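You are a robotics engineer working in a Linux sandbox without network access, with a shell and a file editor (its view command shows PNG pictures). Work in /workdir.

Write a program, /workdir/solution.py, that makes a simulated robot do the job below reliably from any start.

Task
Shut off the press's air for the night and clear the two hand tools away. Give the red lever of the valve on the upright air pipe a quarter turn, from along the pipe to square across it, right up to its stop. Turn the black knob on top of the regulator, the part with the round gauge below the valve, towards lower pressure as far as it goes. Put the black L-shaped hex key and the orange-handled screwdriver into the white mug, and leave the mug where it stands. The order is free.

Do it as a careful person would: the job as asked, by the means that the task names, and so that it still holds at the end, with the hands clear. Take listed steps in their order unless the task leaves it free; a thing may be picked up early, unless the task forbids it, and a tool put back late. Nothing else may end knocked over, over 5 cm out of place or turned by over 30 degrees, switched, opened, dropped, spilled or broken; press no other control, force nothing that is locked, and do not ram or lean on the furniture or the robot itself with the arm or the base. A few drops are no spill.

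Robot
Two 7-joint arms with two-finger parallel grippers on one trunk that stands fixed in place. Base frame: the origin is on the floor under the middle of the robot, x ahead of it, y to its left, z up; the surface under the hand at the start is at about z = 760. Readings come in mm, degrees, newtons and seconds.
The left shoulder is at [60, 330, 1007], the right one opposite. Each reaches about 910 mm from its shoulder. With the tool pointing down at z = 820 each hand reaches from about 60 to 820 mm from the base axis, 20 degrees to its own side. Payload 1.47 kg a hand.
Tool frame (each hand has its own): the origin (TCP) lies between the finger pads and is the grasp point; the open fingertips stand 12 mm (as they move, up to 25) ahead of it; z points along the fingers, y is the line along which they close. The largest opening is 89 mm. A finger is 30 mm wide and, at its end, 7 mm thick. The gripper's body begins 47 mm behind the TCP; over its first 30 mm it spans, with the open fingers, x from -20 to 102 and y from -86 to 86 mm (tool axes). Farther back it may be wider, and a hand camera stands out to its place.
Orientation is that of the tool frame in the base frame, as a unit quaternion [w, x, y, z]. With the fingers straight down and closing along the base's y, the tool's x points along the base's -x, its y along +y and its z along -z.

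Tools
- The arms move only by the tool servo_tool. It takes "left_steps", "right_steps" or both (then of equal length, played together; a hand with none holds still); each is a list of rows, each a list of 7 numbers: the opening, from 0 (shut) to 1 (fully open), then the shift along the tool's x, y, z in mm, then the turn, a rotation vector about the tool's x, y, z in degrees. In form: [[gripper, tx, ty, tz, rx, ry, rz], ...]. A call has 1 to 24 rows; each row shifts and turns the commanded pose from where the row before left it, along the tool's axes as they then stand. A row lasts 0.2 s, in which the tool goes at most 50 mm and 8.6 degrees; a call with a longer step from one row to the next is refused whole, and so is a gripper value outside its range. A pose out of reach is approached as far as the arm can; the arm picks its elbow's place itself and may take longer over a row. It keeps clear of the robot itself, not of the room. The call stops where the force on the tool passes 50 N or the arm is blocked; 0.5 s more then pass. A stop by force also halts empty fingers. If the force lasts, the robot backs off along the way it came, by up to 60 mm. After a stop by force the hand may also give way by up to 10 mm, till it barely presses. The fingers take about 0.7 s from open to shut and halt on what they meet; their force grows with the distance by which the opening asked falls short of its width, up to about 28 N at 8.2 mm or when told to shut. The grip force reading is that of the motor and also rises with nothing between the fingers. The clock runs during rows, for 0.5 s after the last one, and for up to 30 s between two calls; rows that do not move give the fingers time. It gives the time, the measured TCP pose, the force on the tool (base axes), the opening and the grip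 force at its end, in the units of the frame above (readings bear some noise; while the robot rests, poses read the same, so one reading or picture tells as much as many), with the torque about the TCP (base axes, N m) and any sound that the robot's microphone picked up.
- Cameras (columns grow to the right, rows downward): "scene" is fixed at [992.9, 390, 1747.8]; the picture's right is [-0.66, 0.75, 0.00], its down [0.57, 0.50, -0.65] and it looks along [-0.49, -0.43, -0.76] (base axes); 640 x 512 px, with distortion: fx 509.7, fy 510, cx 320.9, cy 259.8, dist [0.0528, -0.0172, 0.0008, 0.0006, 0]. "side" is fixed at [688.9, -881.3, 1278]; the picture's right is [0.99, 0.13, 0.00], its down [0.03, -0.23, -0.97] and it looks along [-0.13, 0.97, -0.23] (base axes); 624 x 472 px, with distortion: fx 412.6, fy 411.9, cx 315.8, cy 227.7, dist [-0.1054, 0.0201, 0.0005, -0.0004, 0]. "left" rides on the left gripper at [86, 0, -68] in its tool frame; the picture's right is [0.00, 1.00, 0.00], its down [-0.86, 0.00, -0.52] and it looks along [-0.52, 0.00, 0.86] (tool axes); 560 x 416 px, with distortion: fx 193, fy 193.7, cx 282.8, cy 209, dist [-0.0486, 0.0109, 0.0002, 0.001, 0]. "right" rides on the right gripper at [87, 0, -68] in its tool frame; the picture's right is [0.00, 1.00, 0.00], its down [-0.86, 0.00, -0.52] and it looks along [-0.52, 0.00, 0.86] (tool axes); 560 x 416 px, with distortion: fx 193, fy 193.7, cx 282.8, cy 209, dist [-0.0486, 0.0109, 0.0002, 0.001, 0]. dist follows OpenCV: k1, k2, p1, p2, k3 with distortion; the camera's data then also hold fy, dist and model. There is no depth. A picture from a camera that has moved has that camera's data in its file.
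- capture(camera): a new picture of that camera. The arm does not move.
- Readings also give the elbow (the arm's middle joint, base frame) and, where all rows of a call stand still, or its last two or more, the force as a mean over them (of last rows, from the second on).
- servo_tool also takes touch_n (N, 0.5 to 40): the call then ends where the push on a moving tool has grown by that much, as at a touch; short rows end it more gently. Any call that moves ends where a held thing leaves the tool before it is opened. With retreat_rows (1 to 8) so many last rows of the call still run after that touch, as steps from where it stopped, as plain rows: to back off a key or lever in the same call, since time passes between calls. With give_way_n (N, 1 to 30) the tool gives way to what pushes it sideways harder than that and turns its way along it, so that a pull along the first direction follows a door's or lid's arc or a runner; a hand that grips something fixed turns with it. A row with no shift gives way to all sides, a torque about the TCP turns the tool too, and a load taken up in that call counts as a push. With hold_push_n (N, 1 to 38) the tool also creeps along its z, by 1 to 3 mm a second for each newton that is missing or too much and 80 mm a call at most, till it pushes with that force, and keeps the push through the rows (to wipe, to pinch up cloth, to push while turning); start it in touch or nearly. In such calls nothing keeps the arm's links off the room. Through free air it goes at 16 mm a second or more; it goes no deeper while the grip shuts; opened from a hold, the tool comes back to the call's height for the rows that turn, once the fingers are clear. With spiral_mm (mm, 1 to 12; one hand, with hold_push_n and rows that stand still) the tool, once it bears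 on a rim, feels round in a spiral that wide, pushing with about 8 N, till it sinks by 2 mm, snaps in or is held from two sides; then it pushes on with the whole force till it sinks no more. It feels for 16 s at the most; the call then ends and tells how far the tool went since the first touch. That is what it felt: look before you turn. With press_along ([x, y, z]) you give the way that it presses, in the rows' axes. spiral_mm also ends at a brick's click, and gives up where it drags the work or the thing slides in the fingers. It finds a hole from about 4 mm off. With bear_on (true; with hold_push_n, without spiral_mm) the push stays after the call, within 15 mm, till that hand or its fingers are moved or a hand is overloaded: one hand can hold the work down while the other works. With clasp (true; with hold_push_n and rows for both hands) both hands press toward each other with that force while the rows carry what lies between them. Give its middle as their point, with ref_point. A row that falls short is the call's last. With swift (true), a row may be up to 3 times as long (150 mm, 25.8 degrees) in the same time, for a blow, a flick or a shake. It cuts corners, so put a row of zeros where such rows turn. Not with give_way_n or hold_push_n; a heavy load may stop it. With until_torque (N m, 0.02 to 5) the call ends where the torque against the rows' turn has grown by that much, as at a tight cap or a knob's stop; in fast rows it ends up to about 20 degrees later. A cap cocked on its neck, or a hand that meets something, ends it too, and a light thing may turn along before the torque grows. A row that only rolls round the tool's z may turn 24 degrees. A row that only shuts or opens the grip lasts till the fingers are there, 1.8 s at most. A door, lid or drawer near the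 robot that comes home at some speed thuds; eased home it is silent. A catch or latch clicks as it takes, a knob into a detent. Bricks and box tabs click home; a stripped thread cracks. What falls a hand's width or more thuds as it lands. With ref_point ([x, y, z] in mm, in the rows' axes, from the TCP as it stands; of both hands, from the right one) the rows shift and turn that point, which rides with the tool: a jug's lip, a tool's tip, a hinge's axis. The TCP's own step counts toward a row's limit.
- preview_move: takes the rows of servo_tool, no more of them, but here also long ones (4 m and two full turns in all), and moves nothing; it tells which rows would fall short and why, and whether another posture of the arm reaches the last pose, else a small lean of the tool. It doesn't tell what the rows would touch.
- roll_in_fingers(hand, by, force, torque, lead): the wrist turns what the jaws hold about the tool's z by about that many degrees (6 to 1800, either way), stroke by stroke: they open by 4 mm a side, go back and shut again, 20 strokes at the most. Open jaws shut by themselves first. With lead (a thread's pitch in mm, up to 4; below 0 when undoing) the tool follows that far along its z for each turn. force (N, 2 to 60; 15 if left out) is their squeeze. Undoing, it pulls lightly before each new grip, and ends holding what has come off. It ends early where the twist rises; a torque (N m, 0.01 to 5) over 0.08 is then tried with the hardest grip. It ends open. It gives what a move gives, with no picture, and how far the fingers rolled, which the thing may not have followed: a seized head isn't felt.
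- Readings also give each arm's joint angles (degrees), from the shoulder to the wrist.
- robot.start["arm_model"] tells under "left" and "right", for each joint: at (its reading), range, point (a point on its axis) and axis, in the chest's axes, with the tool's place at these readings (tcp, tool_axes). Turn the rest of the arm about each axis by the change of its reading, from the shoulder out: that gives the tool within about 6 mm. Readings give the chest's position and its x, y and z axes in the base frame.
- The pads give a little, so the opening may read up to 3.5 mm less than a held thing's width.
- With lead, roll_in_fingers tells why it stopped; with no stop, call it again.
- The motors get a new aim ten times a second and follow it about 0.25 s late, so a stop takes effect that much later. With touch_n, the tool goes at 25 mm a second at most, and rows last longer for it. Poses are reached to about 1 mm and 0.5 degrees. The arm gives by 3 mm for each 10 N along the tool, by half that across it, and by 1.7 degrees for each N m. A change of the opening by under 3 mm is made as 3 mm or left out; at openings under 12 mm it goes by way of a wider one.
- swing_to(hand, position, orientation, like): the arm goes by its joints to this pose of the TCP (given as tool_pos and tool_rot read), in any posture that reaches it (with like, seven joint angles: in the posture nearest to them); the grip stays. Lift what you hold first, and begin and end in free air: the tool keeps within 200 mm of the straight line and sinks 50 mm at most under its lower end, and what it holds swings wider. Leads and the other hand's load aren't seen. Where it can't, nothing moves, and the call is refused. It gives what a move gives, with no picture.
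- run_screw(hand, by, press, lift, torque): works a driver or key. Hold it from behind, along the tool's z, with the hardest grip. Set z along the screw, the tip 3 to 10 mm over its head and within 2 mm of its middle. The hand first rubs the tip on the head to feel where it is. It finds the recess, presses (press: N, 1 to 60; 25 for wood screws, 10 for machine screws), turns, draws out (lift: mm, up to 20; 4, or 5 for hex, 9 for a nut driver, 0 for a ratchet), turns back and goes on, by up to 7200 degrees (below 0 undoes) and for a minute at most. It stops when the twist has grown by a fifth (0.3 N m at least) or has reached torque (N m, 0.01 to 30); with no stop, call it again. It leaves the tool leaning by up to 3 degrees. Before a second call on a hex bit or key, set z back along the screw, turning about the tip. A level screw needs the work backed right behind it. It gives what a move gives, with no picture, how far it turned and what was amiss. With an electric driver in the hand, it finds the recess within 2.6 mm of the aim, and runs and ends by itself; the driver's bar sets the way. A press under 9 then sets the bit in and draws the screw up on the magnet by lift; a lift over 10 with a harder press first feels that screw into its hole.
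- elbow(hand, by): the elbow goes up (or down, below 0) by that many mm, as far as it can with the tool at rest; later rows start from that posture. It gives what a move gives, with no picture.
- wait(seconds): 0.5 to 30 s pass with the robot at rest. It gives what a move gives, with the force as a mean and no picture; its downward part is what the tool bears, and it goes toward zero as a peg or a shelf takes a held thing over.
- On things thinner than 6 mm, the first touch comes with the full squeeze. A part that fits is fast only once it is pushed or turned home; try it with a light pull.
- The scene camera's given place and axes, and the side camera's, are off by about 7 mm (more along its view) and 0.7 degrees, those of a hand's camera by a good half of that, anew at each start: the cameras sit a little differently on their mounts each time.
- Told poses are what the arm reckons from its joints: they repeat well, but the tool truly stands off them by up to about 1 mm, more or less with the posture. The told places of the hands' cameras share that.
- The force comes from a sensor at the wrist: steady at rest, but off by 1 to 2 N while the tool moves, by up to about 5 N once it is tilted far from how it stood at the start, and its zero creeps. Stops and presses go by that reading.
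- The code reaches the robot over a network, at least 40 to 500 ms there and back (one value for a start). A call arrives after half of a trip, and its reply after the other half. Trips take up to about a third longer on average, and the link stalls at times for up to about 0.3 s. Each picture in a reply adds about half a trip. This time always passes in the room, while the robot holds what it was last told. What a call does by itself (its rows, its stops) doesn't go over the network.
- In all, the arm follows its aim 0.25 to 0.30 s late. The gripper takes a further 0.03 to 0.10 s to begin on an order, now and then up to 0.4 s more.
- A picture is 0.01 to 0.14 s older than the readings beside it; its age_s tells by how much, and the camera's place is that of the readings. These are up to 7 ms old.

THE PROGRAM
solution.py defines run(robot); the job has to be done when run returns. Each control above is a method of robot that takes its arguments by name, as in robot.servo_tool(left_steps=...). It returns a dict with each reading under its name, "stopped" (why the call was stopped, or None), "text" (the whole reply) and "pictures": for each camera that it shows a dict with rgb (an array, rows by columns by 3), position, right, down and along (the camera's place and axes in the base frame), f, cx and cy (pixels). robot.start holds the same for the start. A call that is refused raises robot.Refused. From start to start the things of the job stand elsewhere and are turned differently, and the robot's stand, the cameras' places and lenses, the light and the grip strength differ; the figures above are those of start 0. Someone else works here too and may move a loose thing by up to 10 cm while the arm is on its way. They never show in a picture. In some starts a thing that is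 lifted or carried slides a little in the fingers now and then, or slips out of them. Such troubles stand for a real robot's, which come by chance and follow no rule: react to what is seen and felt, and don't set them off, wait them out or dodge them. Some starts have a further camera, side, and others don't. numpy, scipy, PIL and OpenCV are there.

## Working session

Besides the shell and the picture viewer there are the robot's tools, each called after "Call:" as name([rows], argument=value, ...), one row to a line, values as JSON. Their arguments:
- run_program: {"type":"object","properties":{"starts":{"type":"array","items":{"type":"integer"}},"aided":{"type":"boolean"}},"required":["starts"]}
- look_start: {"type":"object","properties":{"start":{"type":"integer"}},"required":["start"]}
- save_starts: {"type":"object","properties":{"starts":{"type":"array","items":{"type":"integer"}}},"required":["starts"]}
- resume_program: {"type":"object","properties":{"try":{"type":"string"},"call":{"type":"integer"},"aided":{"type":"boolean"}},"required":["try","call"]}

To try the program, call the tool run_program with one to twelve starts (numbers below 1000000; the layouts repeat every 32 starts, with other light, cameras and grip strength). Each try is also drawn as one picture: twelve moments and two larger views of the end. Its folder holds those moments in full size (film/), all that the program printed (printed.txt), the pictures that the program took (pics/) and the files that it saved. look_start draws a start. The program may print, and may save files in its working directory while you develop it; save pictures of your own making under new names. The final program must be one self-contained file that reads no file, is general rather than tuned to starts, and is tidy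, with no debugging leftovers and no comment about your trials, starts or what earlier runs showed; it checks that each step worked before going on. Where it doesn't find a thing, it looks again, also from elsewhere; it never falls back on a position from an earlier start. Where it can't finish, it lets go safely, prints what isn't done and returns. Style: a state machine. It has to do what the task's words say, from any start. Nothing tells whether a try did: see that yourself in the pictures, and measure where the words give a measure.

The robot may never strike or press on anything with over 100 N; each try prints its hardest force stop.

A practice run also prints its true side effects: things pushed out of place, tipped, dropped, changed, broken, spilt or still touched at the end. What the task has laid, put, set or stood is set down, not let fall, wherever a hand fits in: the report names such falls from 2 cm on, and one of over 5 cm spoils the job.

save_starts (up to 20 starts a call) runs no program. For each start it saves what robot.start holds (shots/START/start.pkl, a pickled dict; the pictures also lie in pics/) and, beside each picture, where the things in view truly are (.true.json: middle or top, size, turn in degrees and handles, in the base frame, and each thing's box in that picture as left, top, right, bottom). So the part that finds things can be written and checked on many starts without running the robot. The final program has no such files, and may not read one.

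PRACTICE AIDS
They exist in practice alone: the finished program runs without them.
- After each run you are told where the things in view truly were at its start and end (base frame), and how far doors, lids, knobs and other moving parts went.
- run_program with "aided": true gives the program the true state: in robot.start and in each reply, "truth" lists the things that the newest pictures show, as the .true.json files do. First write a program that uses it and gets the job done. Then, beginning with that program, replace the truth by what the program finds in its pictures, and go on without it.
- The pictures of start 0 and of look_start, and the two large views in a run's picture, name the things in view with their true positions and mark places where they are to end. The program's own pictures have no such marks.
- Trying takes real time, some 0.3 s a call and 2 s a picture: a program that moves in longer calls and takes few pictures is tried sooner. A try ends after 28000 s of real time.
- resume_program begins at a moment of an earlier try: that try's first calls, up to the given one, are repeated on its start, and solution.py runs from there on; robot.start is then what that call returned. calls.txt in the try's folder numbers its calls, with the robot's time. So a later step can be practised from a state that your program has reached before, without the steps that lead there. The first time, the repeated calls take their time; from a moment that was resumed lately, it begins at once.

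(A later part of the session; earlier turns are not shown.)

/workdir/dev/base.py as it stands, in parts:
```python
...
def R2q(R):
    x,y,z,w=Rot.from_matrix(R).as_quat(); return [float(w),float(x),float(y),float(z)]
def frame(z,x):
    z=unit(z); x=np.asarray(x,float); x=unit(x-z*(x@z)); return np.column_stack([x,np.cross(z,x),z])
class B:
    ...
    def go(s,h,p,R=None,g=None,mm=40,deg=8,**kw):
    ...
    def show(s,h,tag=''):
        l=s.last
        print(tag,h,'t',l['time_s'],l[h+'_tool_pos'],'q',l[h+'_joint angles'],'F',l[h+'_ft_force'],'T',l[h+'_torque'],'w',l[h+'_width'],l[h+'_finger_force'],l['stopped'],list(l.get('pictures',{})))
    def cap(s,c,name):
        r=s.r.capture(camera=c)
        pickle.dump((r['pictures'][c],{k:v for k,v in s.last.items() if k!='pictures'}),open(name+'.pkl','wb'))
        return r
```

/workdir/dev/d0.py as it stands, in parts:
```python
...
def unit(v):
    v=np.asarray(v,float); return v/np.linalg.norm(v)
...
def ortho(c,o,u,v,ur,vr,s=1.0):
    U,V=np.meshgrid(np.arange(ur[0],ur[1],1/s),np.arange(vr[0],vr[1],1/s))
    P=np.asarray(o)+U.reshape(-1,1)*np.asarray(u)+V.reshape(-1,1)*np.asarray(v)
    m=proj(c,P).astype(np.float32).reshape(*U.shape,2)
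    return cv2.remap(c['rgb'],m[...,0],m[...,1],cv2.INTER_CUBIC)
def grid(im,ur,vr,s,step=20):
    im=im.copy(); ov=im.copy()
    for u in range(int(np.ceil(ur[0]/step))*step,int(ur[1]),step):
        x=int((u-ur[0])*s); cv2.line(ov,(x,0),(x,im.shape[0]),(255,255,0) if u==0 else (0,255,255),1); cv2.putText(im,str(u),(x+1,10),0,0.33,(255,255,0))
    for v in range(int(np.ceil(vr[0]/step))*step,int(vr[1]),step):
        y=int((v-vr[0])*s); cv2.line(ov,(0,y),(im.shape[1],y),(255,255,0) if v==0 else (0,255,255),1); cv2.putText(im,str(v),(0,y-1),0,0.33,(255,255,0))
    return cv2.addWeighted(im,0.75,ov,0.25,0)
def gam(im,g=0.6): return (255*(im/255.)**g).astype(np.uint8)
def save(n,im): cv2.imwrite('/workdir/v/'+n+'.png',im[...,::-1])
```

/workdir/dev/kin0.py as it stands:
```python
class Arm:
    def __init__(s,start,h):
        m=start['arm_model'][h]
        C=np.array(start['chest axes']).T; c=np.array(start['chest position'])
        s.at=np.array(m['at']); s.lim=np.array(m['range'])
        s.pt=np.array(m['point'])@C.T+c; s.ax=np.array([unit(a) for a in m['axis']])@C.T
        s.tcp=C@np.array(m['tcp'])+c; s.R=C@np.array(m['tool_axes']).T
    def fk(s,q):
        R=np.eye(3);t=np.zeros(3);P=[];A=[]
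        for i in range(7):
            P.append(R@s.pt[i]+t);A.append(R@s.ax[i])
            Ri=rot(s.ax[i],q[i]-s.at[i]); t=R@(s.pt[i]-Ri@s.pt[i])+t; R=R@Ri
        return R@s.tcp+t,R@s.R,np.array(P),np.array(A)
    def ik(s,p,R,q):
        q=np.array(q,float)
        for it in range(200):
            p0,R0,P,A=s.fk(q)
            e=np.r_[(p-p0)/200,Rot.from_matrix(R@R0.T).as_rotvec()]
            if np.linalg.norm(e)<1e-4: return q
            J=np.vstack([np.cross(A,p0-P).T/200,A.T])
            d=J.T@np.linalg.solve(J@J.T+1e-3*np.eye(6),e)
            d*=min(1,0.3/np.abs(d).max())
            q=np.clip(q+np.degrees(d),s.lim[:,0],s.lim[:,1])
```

Call:
run_program(starts=[0])

```text
start 0: the program crashed; ended at 106 s after 64 calls; force stops 0; side effects: none; picture: runs/006_start0/film.png
truly, at the start (base frame, mm): red air valve middle [821.0, 50.0, 1179.0], turned to 0.0 degrees (shut 90.0, open 0.0); pressure knob middle [850.0, -45.0, 971.0], turned to 200.0 degrees (shut 0.0, open 320.0); hex key middle [715.0, 158.0, 762.0], turned -12.0 degrees; mug middle [473.0, 50.0, 807.0], turned 166.0 degrees; cross screwdriver middle [581.0, -139.0, 775.0], turned 55.0 degrees
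truly, at the end (base frame, mm): red air valve middle [821.0, 103.0, 1136.0], turned to 78.0 degrees (shut 90.0, open 0.0); pressure knob middle [850.0, -45.0, 971.0], turned to 0.2 degrees (shut 0.0, open 320.0); hex key middle [715.0, 158.0, 762.0], turned -12.0 degrees; mug middle [473.0, 50.0, 807.0], turned 166.0 degrees; cross screwdriver middle [581.0, -139.0, 775.0], turned 55.0 degrees
truly, parts that move: red air valve turns from 90 (shut) to 0 (open) degrees: 0 at the start, 0 to 78 on the way, 78 at the end; pressure knob turns from 0 (shut) to 320 (open) degrees: 200 at the start, -0 to 200.1 on the way, 0.2 at the end; gauge needle turns from 0 (shut) to 270 (open) degrees: 106.4 at the start, 1.1 to 106.4 on the way, 1.1 at the end
in row 3 (right hand): the torque grew by the amount asked; the commanded pose is now the measured one []
open right t 80.1 [838.5, -46.8, 979.7] q [-21.5, 83.4, 84.9, 78.3, -159.6, 50.5, 84.5] F [-0.8, 1.1, 0.8] T [-0.06, 0.08, -0.22] w 49.2 0.1 None []
go right t 81.8 [770.4, -53.6, 993.7] q [-32.0, 79.4, 87.0, 99.4, -158.6, 60.5, 88.5] F [-0.6, 0.9, 0.6] T [-0.06, 0.06, -0.19] w 88.8 0.0 None []
sw [  2. -21.   2.  99.   1. 102.   4.] right t 86.5 [399.8, -299.8, 1199.6] q [0.7, -20.7, 3.1, 98.7, 1.2, 101.9, 4.0] F [-0.4, 0.2, 0.1] T [-0.02, -0.06, 0.01] w 88.8 0.0 None []
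sw [ 60.  24. -35. 106.  21. -35.  -9.] left t 91.1 [706.8, 29.7, 1197.3] q [165.1, -53.2, -94.9, 94.3, 32.7, -60.8, -87.3] F [-1.0, -1.1, 1.1] T [0.05, 0.15, 0.19] w 88.8 0.1 None []
go left t 92.9 [756.7, 29.7, 1198.4] q [171.4, -55.2, -100.2, 80.6, 34.3, -52.9, -91.6] F [-1.0, -1.1, 1.4] T [0.06, 0.2, 0.19] w 0.0 22.5 None []
go left t 94.8 [786.2, 29.6, 1198.1] q [175.5, -63.9, -91.7, 69.0, 31.6, -51.2, -104.7] F [-0.9, -1.3, 1.6] T [0.07, 0.21, 0.19] w 0.0 22.4 None []
go left t 96.9 [797.5, 39.3, 1198.5] q [174.9, -65.0, -90.9, 67.3, 30.9, -49.1, -102.5] F [-9.0, -2.2, 0.2] T [0.06, 0.21, 0.22] w 0.0 22.9 None []
go left t 98.8 [797.9, 39.4, 1199.4] q [175.0, -65.3, -89.9, 66.7, 31.6, -49.1, -101.2] F [-17.2, -4.5, -1.0] T [0.1, 0.26, 0.25] w 0.0 22.8 None []
go left t 100.5 [797.9, 39.2, 1200.9] q [174.5, -63.5, -92.5, 67.3, 33.0, -47.5, -91.3] F [-34.5, -8.9, -5.4] T [0.31, 0.33, 0.21] w 0.0 22.7 None []
go left t 103.7 [799.7, 117.8, 1171.6] q [162.0, -85.5, -64.3, 82.7, 20.5, -54.2, -42.1] F [-34.4, -20.2, 7.9] T [0.08, 0.33, 0.01] w 0.0 22.6 None []
go left t 105.1 [757.4, 151.7, 1145.5] q [155.4, -91.0, -62.5, 98.3, 17.6, -65.8, -40.8] F [-1.1, -1.1, 1.3] T [0.06, 0.18, 0.2] w 0.0 23.2 None []
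Traceback (most recent call last):
  File "solution.py", line 110, in run
    sw('left',p,frame([0,0,-1],[1,0,0]),J('left'))
    ~~^^^^^^^^^^^^^^^^^^^^^^^^^^^^^^^^^^^^^^^^^^^^
  File "solution.py", line 71, in sw
    b.last=b.r.swing_to(hand=h,position=[float(x) for x in p],orientation=R2q(R),like=[float(x) for x in q]);
                                                                                                         ^
TypeError: 'NoneType' object is not iterable
```

```bash
cd /workdir; d=$(ls -d runs/* | tail -1); cat $d/printed.txt | sed -e 's/ q \[[^]]*\]//' | cut -c1-260 | head -52
```

```text
sw [ 73.  56. -55. 102.  42. -24.  12.] right t 3.8 [740.0, -44.8, 1000.1] F [-1.0, 0.8, 0.9] T [-0.04, 0.08, -0.15] w 88.8 0.1 None []
go right t 5.2 [790.0, -46.0, 989.5] F [-1.0, 0.9, 0.7] T [-0.05, 0.06, -0.19] w 48.8 0.1 None []
go right t 7.3 [837.8, -44.3, 981.0] F [-0.8, 1.1, 1.2] T [-0.03, 0.12, -0.2] w 48.8 0.0 None []
shut right t 8.6 [838.2, -45.0, 980.6] F [-2.8, -0.9, 1.3] T [-0.15, 0.03, -0.39] w 33.1 28.2 None []
turn right t 11.7 [838.3, -48.2, 981.5] F [-3.1, 0.4, 3.5] T [-0.08, -0.04, -0.21] w 33.1 27.9 None []
turn right t 13.6 [839.3, -51.2, 981.6] F [-2.8, -1.4, 4.6] T [-0.21, 0.4, -0.08] w 33.1 27.8 None []
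turn right t 15.8 [841.9, -54.2, 982.9] F [-1.8, -1.1, 5.2] T [-0.37, 0.4, -0.07] w 33.1 28.3 None []
open right t 18.2 [841.6, -54.4, 984.2] F [0.1, 1.1, 1.8] T [-0.25, 0.19, -0.11] w 49.2 0.0 None []
back right t 21.6 [838.0, -45.1, 980.6] F [-0.6, 0.7, 0.1] T [-0.04, -0.01, -0.17] w 49.2 0.0 None []
go right t 22.7 [838.6, -44.2, 979.5] F [-0.8, 0.7, 0.5] T [-0.03, 0.03, -0.14] w 49.2 0.1 None []
shut right t 23.9 [839.0, -45.4, 979.0] F [-1.1, -1.9, 0.4] T [0.04, -0.02, -0.2] w 32.4 28.2 None []
turn right t 25.8 [839.1, -48.4, 979.0] F [1.4, -0.6, 1.0] T [-0.05, -0.05, -0.4] w 32.4 27.8 None []
turn right t 27.6 [840.2, -51.2, 979.5] F [2.0, -1.8, 1.6] T [-0.17, 0.24, -0.36] w 32.4 27.6 None []
turn right t 29.8 [842.3, -53.6, 979.6] F [1.1, -1.2, 1.7] T [-0.46, 0.28, -0.13] w 32.4 28.2 None []
open right t 31.0 [841.6, -51.7, 979.2] F [-0.3, 1.1, 1.7] T [-0.23, 0.17, -0.16] w 48.8 0.0 None []
back right t 34.5 [838.4, -44.5, 980.8] F [-0.8, 1.1, 0.6] T [-0.06, 0.05, -0.21] w 48.8 0.1 None []
go right t 35.6 [838.5, -45.1, 977.8] F [-0.6, 1.0, 0.6] T [-0.04, 0.05, -0.19] w 48.8 0.0 None []
shut right t 37.0 [838.7, -45.0, 979.4] F [1.1, 0.5, 2.0] T [-0.27, -0.05, -0.25] w 33.1 27.5 None []
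turn right t 38.9 [838.8, -48.2, 980.1] F [0.2, 1.2, 3.8] T [0.0, 0.03, -0.38] w 33.1 28.3 None []
turn right t 40.7 [840.1, -50.8, 980.7] F [-0.5, 0.9, 5.2] T [-0.12, 0.38, -0.37] w 33.1 27.8 None []
turn right t 42.7 [842.0, -53.9, 981.6] F [0.1, 0.1, 5.2] T [-0.29, 0.26, -0.27] w 33.1 27.5 None []
open right t 43.9 [841.6, -52.7, 978.6] F [0.0, 1.1, 1.9] T [-0.26, 0.2, -0.13] w 49.2 0.1 None []
back right t 47.5 [838.5, -43.2, 980.8] F [-1.4, 0.8, 0.3] T [-0.04, 0.01, -0.16] w 49.2 0.1 None []
go right t 48.5 [838.1, -46.3, 977.7] F [-1.0, 0.9, 0.9] T [-0.03, 0.08, -0.17] w 49.2 0.1 None []
shut right t 50.3 [838.1, -45.0, 977.6] F [-0.9, 3.2, 0.7] T [-0.06, -0.28, -0.29] w 32.4 27.8 None []
turn right t 52.1 [837.9, -48.3, 978.7] F [0.8, 3.9, 2.8] T [0.0, 0.12, -0.33] w 32.4 28.1 None []
turn right t 54.0 [839.1, -51.5, 979.0] F [1.9, 4.0, 3.5] T [-0.03, -0.07, -0.16] w 32.4 27.7 None []
turn right t 55.9 [841.4, -54.5, 980.2] F [0.3, 3.1, 5.6] T [-0.26, 0.43, -0.24] w 32.4 27.8 None []
open right t 57.5 [841.3, -54.5, 980.1] F [-0.4, 1.3, 1.8] T [-0.25, 0.18, -0.19] w 49.2 0.0 None []
back right t 61.1 [837.6, -46.2, 977.4] F [-1.1, 1.4, 0.5] T [-0.05, 0.03, -0.24] w 49.2 0.1 None []
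go right t 62.1 [838.6, -45.0, 979.0] F [-0.7, 0.8, 0.8] T [-0.03, 0.08, -0.17] w 49.2 0.1 None []
shut right t 63.6 [838.6, -45.0, 978.8] F [-1.3, 1.4, 0.9] T [0.3, -0.07, -0.22] w 33.1 28.0 None []
turn right t 65.4 [838.6, -47.8, 979.7] F [-0.9, 2.0, 2.0] T [0.09, -0.05, -0.35] w 33.1 28.2 None []
turn right t 67.3 [840.6, -50.2, 980.3] F [1.2, 3.4, 3.1] T [-0.06, 0.09, -0.36] w 32.9 27.8 None []
turn right t 69.5 [843.5, -52.3, 980.8] F [3.1, 4.9, 4.2] T [-0.07, 0.0, -0.69] w 33.1 27.5 None []
open right t 71.2 [843.5, -52.2, 980.7] F [-0.3, 1.0, 1.4] T [-0.21, 0.14, -0.16] w 48.8 0.1 None []
back right t 74.7 [838.3, -45.7, 979.2] F [-0.8, 1.0, 0.6] T [-0.04, 0.04, -0.19] w 48.8 0.1 None []
go right t 75.7 [838.8, -45.0, 979.2] F [-0.8, 1.0, 0.7] T [-0.04, 0.05, -0.19] w 48.8 0.1 None []
shut right t 77.2 [838.4, -45.3, 979.4] F [-1.2, -1.4, 1.4] T [-0.19, 0.37, -0.03] w 32.9 28.0 None []
turn right t 78.8 [838.6, -46.9, 979.7] F [-0.5, -1.1, 1.2] T [-0.06, 0.08, -0.08] w 32.4 27.9 stopped in row 3 (right hand): the torque grew by the amount asked; the commanded pose is now the measured one []
open right t 80.1 [838.5, -46.8, 979.7] F [-0.8, 1.1, 0.8] T [-0.06, 0.08, -0.22] w 49.2 0.1 None []
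go right t 81.8 [770.4, -53.6, 993.7] F [-0.6, 0.9, 0.6] T [-0.06, 0.06, -0.19] w 88.8 0.0 None []
sw [  2. -21.   2.  99.   1. 102.   4.] right t 86.5 [399.8, -299.8, 1199.6] F [-0.4, 0.2, 0.1] T [-0.02, -0.06, 0.01] w 88.8 0.0 None []
sw [ 60.  24. -35. 106.  21. -35.  -9.] left t 91.1 [706.8, 29.7, 1197.3] F [-1.0, -1.1, 1.1] T [0.05, 0.15, 0.19] w 88.8 0.1 None []
go left t 92.9 [756.7, 29.7, 1198.4] F [-1.0, -1.1, 1.4] T [0.06, 0.2, 0.19] w 0.0 22.5 None []
go left t 94.8 [786.2, 29.6, 1198.1] F [-0.9, -1.3, 1.6] T [0.07, 0.21, 0.19] w 0.0 22.4 None []
go left t 96.9 [797.5, 39.3, 1198.5] F [-9.0, -2.2, 0.2] T [0.06, 0.21, 0.22] w 0.0 22.9 None []
go left t 98.8 [797.9, 39.4, 1199.4] F [-17.2, -4.5, -1.0] T [0.1, 0.26, 0.25] w 0.0 22.8 None []
go left t 100.5 [797.9, 39.2, 1200.9] F [-34.5, -8.9, -5.4] T [0.31, 0.33, 0.21] w 0.0 22.7 None []
go left t 103.7 [799.7, 117.8, 1171.6] F [-34.4, -20.2, 7.9] T [0.08, 0.33, 0.01] w 0.0 22.6 None []
go left t 105.1 [757.4, 151.7, 1145.5] F [-1.1, -1.1, 1.3] T [0.06, 0.18, 0.2] w 0.0 23.2 None []
Traceback (most recent call last):
```

```bash
cd /workdir; cat > dev/e5.py <<'E'
def run(robot):
    b=B(robot); A={h:Arm(robot.start,h) for h in('left','right')}
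    J=lambda h:b.last[h+'_joint angles']
    def sw(h,p,R,q):
        q1=A[h].ik(np.array(p,float),R,q); q=q if q1 is None else q1
        try:
            b.last=b.r.swing_to(hand=h,position=[float(x) for x in p],orientation=R2q(R),like=[float(x) for x in q]); 
            b.show(h,'sw %s'%np.round(q)); return True
        except b.r.Refused as e: print('refused',np.round(q),np.round(p),e)
    T={t['name']:t for t in robot.start['truth']}
    F=np.array(T['red air valve']['pivot'])*[1,1,0]+[29,0,0]
    sw('left',[300,450,1300],frame([0,0,-1],[1,0,0]),[0,0,0,90,0,90,0])
    sw('right',[400,-200,1200],frame([0,0,-1],[1,0,0]),[0,0,0,90,0,90,0])
    b.go('right',F+[-200,-260,900],frame([1,0,-0.8],[0,0,1])); b.cap('right','p0')
    b.go('right',F+[-200,-220,830],frame([1,0,-0.6],[0,0,1])); b.cap('right','p1')
    b.go('right',F+[-150,-200,920],frame([1,0,-1.5],[1,0,0])); b.cap('right','p2')
    b.go('right',[450,-200,1100],frame([0,0,-1],[1,0,0]))
    # does swing_to see the room?
    sw('right',[450,-300,900],frame([0,0,-1],[1,0,0]),J('right'))
    sw('right',[450,-300,790],frame([0,0,-1],[1,0,0]),J('right'))
    sw('right',[450,-300,768],frame([0,0,-1],[1,0,0]),J('right'))
E
cat dev/base.py dev/kin0.py dev/e5.py > solution.py
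```

```text
(no output)
```

Call:
run_program(starts=[11,25], aided=true)

```text
start 11: the program ran to its end; ended at 21 s after 12 calls; force stops 0; side effects: none; picture: runs/007_start11/film.png
truly, at the start (base frame, mm): red air valve middle [821.0, 250.0, 1179.0], turned to 0.0 degrees (shut 90.0, open 0.0); pressure knob middle [850.0, 155.0, 971.0], turned to 200.0 degrees (shut 0.0, open 320.0); hex key middle [689.0, -53.0, 762.0], turned -167.0 degrees; mug middle [271.0, 169.0, 807.0], turned -135.0 degrees; cross screwdriver middle [806.0, 12.0, 775.0], turned 105.0 degrees
truly, at the end (base frame, mm): red air valve middle [821.0, 250.0, 1179.0], turned to 0.0 degrees (shut 90.0, open 0.0); pressure knob middle [850.0, 155.0, 971.0], turned to 200.0 degrees (shut 0.0, open 320.0); hex key middle [689.0, -53.0, 762.0], turned -167.0 degrees; mug middle [271.0, 169.0, 807.0], turned -135.0 degrees; cross screwdriver middle [806.0, 12.0, 775.0], turned 105.0 degrees; umbrella shaft middle [539.0, -465.0, 767.0], turned -80.0 degrees; umbrella shaft middle [561.0, -500.0, 778.0], turned -78.0 degrees; umbrella shaft middle [564.0, -500.0, 767.0], turned -81.0 degrees; umbrella shaft middle [579.0, -512.0, 779.0], turned -80.0 degrees; umbrella shaft middle [597.0, -500.0, 787.0], turned -81.0 degrees; umbrella shaft middle [593.0, -508.0, 775.0], turned -80.0 degrees; umbrella shaft middle [604.0, -514.0, 767.0], turned -80.0 degrees; umbrella shaft middle [617.0, -502.0, 791.0], turned -80.0 degrees; umbrella shaft middle [660.0, -448.0, 777.0], turned -82.0 degrees; umbrella shaft middle [588.0, -537.0, 767.0], turned -80.0 degrees; umbrella shaft middle [649.0, -475.0, 777.0], turned -81.0 degrees
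truly, parts that move: red air valve turns from 90 (shut) to 0 (open) degrees: 0 at the start, 0 to 0 on the way, 0 at the end; pressure knob turns from 0 (shut) to 320 (open) degrees: 200 at the start, 200 to 200 on the way, 200 at the end; gauge needle turns from 0 (shut) to 270 (open) degrees: 135 at the start, 135 to 135 on the way, 135 at the end
sw [ -6. -22. -12.  79.  -5. 122. -20.] left t 3.1 [299.9, 450.0, 1299.9] q [-4.7, -22.2, -12.5, 79.2, -5.5, 122.2, -19.0] F [0.0, 0.2, 0.0] T [-0.03, 0.0, 0.0] w 88.8 0.1 None []
sw [  8. -17.  10.  95.   3. 102.  18.] right t 6.8 [399.7, -199.9, 1199.7] q [8.1, -16.5, 9.8, 94.8, 2.8, 101.7, 18.0] F [0.2, 0.3, 0.0] T [-0.04, 0.03, 0.01] w 88.8 0.1 None []
go right t 9.8 [651.0, -9.1, 901.3] q [18.5, 26.9, 15.0, 105.9, -92.0, 29.0, 108.3] F [0.1, 1.3, -2.3] T [-0.12, -0.28, -0.15] w 88.8 0.0 None []
go right t 11.2 [650.8, 30.1, 829.4] q [26.3, 38.7, 13.2, 101.2, -112.4, 39.0, 130.8] F [0.1, 1.5, -2.4] T [-0.11, -0.32, -0.19] w 88.8 0.0 None []
go right t 13.5 [699.9, 50.0, 919.7] q [15.2, 43.5, 28.5, 76.7, -55.4, 45.8, 66.0] F [-0.1, 0.8, -1.5] T [-0.11, -0.15, -0.07] w 88.8 0.0 None []
go right t 17.0 [450.4, -200.4, 1100.4] q [-22.8, -16.3, 34.8, 108.6, 9.1, 84.7, 9.9] F [0.1, 0.1, -0.1] T [-0.02, 0.01, 0.0] w 88.8 0.0 None []
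sw [-27. -11.  31. 139.   8.  51.  -2.] right t 18.5 [450.0, -299.8, 899.8] q [-25.0, -11.1, 28.7, 139.2, 7.1, 50.9, -1.0] F [0.3, -0.2, -0.1] T [0.03, 0.06, 0.0] w 88.8 0.0 None []
sw [-27.   6.  31. 145.  -6.  30.   9.] right t 19.7 [450.2, -299.9, 789.7] q [-25.6, 5.7, 29.4, 145.0, -5.1, 30.4, 8.1] F [-0.3, 0.0, -0.1] T [0.0, -0.05, 0.0] w 88.8 0.0 None []
sw [-25.  10.  28. 145. -10.  26.  12.] right t 20.6 [451.0, -299.5, 772.0] q [-24.7, 9.2, 27.9, 145.0, -9.4, 27.1, 11.3] F [-3.5, -0.3, 10.5] T [-0.07, 0.08, 0.01] w 89.3 0.5 None []

start 25: the program ran to its end; ended at 20 s after 12 calls; force stops 0; side effects: none; picture: runs/007_start25/film.png
truly, at the start (base frame, mm): red air valve middle [871.0, 0.0, 1179.0], turned to 0.0 degrees (shut 90.0, open 0.0); pressure knob middle [900.0, -95.0, 971.0], turned to 200.0 degrees (shut 0.0, open 320.0); hex key middle [621.0, -80.0, 762.0], turned 109.0 degrees; mug middle [348.0, -75.0, 807.0], turned -32.0 degrees; cross screwdriver middle [816.0, -189.0, 775.0], turned 53.0 degrees
truly, at the end (base frame, mm): red air valve middle [871.0, 0.0, 1179.0], turned to 0.0 degrees (shut 90.0, open 0.0); pressure knob middle [900.0, -95.0, 971.0], turned to 200.0 degrees (shut 0.0, open 320.0); hex key middle [621.0, -80.0, 762.0], turned 109.0 degrees; mug middle [348.0, -75.0, 807.0], turned -32.0 degrees; cross screwdriver middle [816.0, -189.0, 775.0], turned 53.0 degrees; umbrella shaft middle [589.0, -715.0, 767.0], turned -80.0 degrees; umbrella shaft middle [741.0, -662.0, 767.0], turned -84.0 degrees; umbrella shaft middle [611.0, -750.0, 778.0], turned -78.0 degrees; umbrella shaft middle [614.0, -750.0, 767.0], turned -81.0 degrees; umbrella shaft middle [710.0, -698.0, 777.0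], turned -82.0 degrees; umbrella shaft middle [719.0, -698.0, 767.0], turned -82.0 degrees; umbrella shaft middle [726.0, -698.0, 778.0], turned -83.0 degrees; umbrella shaft middle [762.0, -665.0, 780.0], turned -86.0 degrees; umbrella shaft middle [732.0, -694.0, 767.0], turned -84.0 degrees; umbrella shaft middle [646.0, -750.0, 787.0], turned -81.0 degrees; umbrella shaft middle [773.0, -661.0, 769.0], turned -87.0 degrees
truly, parts that move: red air valve turns from 90 (shut) to 0 (open) degrees: 0 at the start, 0 to 0 on the way, 0 at the end; pressure knob turns from 0 (shut) to 320 (open) degrees: 200 at the start, 200 to 200 on the way, 200 at the end; gauge needle turns from 0 (shut) to 270 (open) degrees: 135 at the start, 135 to 135 on the way, 135 at the end
sw [ -6. -22. -12.  79.  -5. 122. -20.] left t 3.1 [299.2, 450.1, 1299.8] q [-4.4, -22.1, -12.8, 79.0, -5.5, 122.5, -19.2] F [0.1, 0.3, 0.0] T [-0.05, 0.0, 0.01] w 88.7 0.2 None []
sw [  8. -17.  10.  95.   3. 102.  18.] right t 7.0 [399.8, -199.9, 1199.9] q [8.1, -16.7, 9.9, 94.9, 2.7, 101.6, 18.2] F [-0.1, -0.1, 0.0] T [0.02, -0.02, 0.0] w 88.7 0.0 None []
go right t 10.5 [700.8, -258.8, 900.2] q [51.2, 39.6, -61.2, 118.3, -54.0, -28.7, 76.4] F [-0.4, -1.0, -0.6] T [0.1, -0.11, 0.1] w 88.7 0.1 None []
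go right t 11.9 [699.6, -219.8, 831.3] q [61.5, 63.8, -64.7, 121.9, -22.5, -42.4, 72.1] F [-0.7, -0.2, -0.8] T [0.02, -0.17, 0.02] w 88.7 0.0 None []
go right t 13.8 [749.9, -199.8, 918.3] q [-3.8, 30.6, 17.0, 97.5, -35.1, 23.2, 37.3] F [-0.3, -0.5, -0.7] T [0.06, -0.09, 0.03] w 88.7 0.0 None []
go right t 16.4 [449.5, -200.4, 1097.6] q [-11.6, -15.1, 25.7, 109.6, 6.3, 83.5, 12.6] F [0.3, -0.3, -0.4] T [0.05, 0.05, 0.0] w 88.7 0.1 None []
sw [-16. -10.  20. 139.   5.  51.   1.] right t 17.9 [450.2, -300.4, 899.6] q [-14.9, -10.2, 18.7, 139.1, 4.6, 50.8, 0.9] F [-0.2, -0.3, -0.3] T [0.04, -0.03, 0.01] w 88.7 0.0 None []
sw [-16.   5.  20. 145.  -3.  30.   7.] right t 19.1 [449.5, -299.4, 789.8] q [-14.9, 5.1, 19.1, 145.1, -3.8, 30.2, 7.7] F [0.1, 0.0, -0.1] T [0.01, 0.01, 0.01] w 88.7 0.1 None []
sw [-15.   9.  18. 145.  -6.  26.   9.] right t 20.1 [450.5, -299.0, 771.5] q [-14.5, 8.6, 18.3, 145.3, -6.1, 26.8, 9.3] F [-2.0, 0.5, 7.6] T [0.12, 0.17, 0.05] w 89.2 0.6 None []
```

```bash
cd /workdir; cat > dev/t.py <<'E'
from d0 import *
import glob
ims=[]
for d in sorted(glob.glob('runs/*'))[-2:]:
    for n in ['p0','p1','p2']:
        c,l=pickle.load(open(f'{d}/{n}.pkl','rb')); ims.append(cv2.resize(gam(c['rgb'],0.8)[:330,60:500],None,fx=1.4,fy=1.4,interpolation=cv2.INTER_CUBIC))
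save('h',np.vstack([np.hstack(ims[:3]),np.hstack(ims[3:])]))
E
python3 dev/t.py
```

```text
(no output)
```

View /workdir/v/h.png

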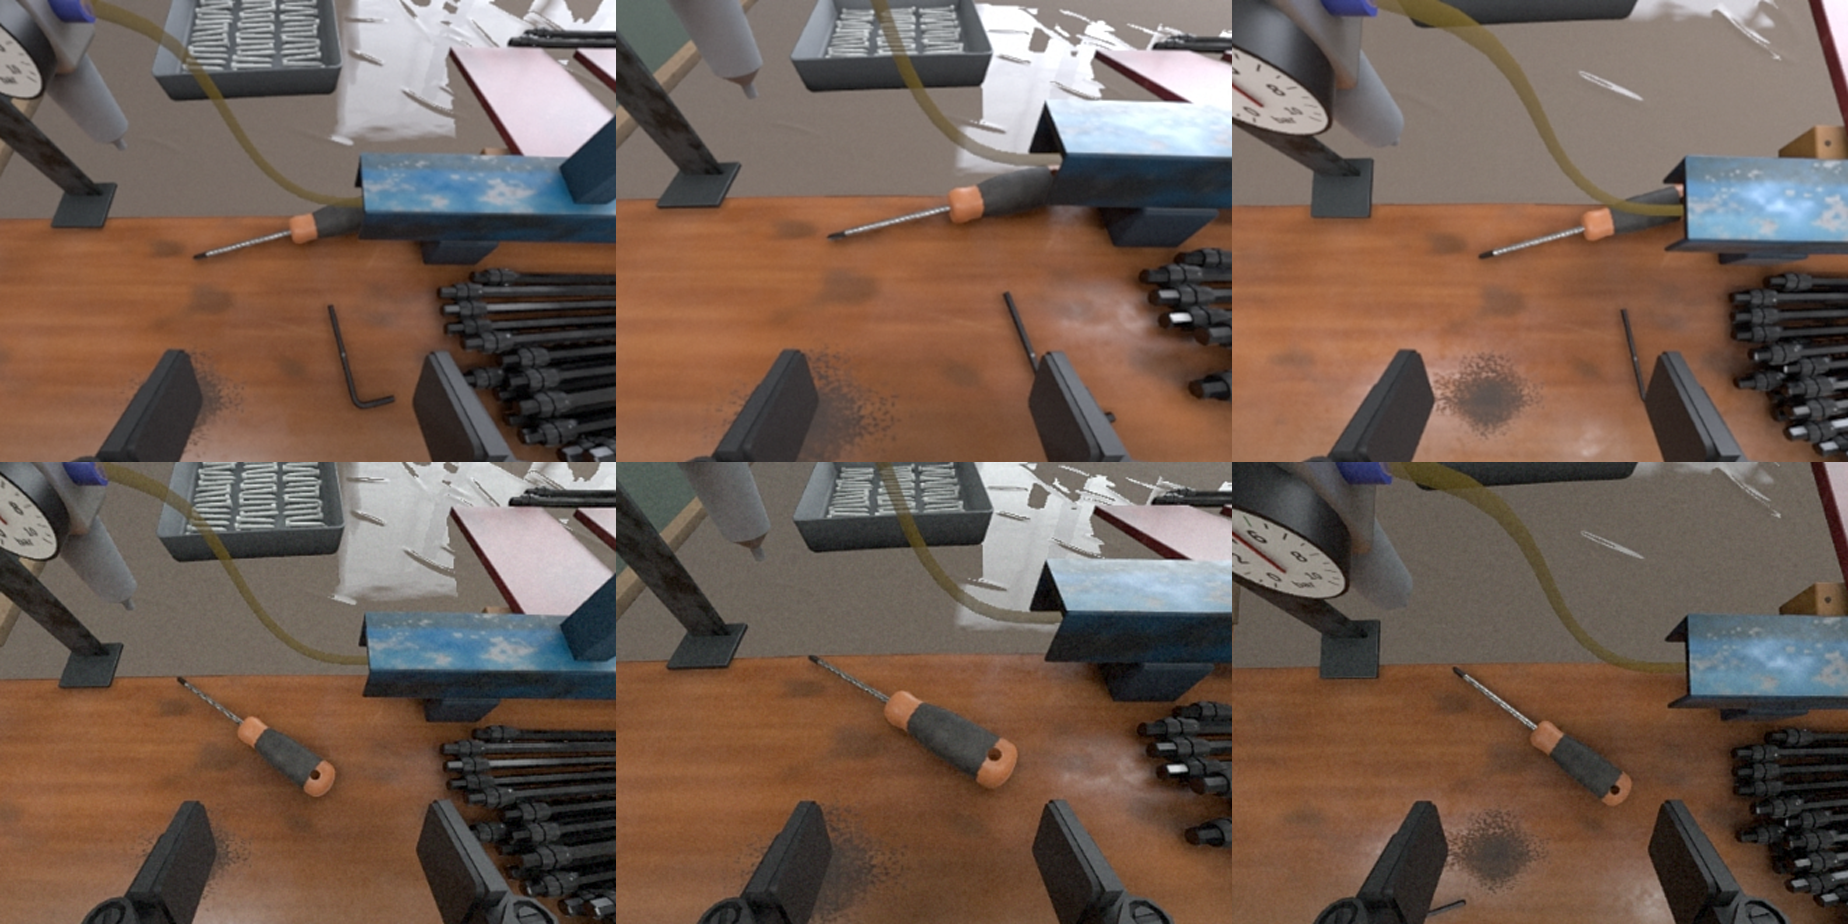

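```bash
cd /workdir; cat > dev/t.py <<'E'
from d0 import *
def ray(c,uv):
    K=np.array([[c['f'],0,c['cx']],[0,c['fy'],c['cy']],[0,0,1]])
    x=cv2.undistortPoints(np.array([[uv]],float),K,np.array(c['dist']))[0,0]
    return unit(x[0]*c['right']+x[1]*c['down']+c['along'])
def tri(cs,uvs):
    A=np.zeros((3,3));b=np.zeros(3)
    for c,uv in zip(cs,uvs):
        d=ray(c,uv);M=np.eye(3)-np.outer(d,d);A+=M;b+=M@c['position']
    return np.linalg.solve(A,b)
cs=[pickle.load(open(f'runs/007_start25/p{i}.pkl','rb'))[0] for i in range(3)]
f=lambda P:[((x-616*i)/1.4+60,(y-462)/1.4) for i,(x,y) in enumerate(P)]
for n,P in dict(near_top=[(369,671),(1067,618),(1688,676)],far_top=[(366,614),(1045,561),(1686,615)],near_low=[(361,697),(1044,661),(1664,709)],far_low=[(360,636),(1030,611),(1664,636)],tip=[(178,678),(808,656),(1453,669)],bowl=[(129,608),(759,559),(1398,606)]).items():
    print(n,(tri(cs,f(P))-[900,0,0]).round(1))
ims=[]
for c in cs:
    ur=(40,400);vr=(-960,-750)
    ims.append(grid(gam(ortho(c,[890,0,0],[0,-1,0],[0,0,-1],ur,vr,1.6),0.75),ur,vr,1.6,20))
r1=np.hstack(ims)
c=pickle.load(open('runs/003_start0/a8.pkl','rb'))[0]
a=np.array([np.cos(np.radians(55)),np.sin(np.radians(55)),0]);n=np.cross([0,0,1],a)
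ur=(-120,120);vr=(-40,40)
i1=grid(gam(ortho(c,[581,-139,775],a,n,ur,vr,3.6),0.75),ur,vr,3.6,10)
a=np.array([np.cos(np.radians(53)),np.sin(np.radians(53)),0]);n=np.cross([0,0,1],a)
i2=grid(gam(ortho(cs[1],[816,-189,775],a,n,ur,vr,3.6),0.75),ur,vr,3.6,10)
c=pickle.load(open('runs/003_start0/a10.pkl','rb'))[0]
a=np.array([np.cos(np.radians(-12)),np.sin(np.radians(-12)),0]);n=np.cross([0,0,1],a)
ur=(-60,60);vr=(-60,60)
i3=grid(gam(ortho(c,[715,158,762.5],a,n,ur,vr,4.8),0.75),ur,vr,4.8,10)
c=pickle.load(open('runs/003_start0/a9.pkl','rb'))[0]
i4=grid(gam(ortho(c,[490,46,855],[1,0,0],[0,1,0],ur,vr,4.8),0.75),ur,vr,4.8,10)
c=pickle.load(open('runs/003_start0/a5t.pkl','rb'))[0]
i5=grid(gam(ortho(c,[490,46,810],[1,0,0],[0,0,-1],ur,vr,4.8),0.75),ur,vr,4.8,10)
save('h',np.vstack([r1,np.hstack([i1,i2]),np.hstack([i3,i4,i5])]))
E
python3 dev/t.py
```

```text
near_top [ -51.8 -309.6  824.3]
far_top [  -8.3 -303.2  838.7]
near_low [ -68.9 -301.3  803.8]
far_low [  -3.1 -304.9  800.8]
tip [ -22.4 -112.   767.8]
bowl [ -1.4 -97.1 839.6]
```

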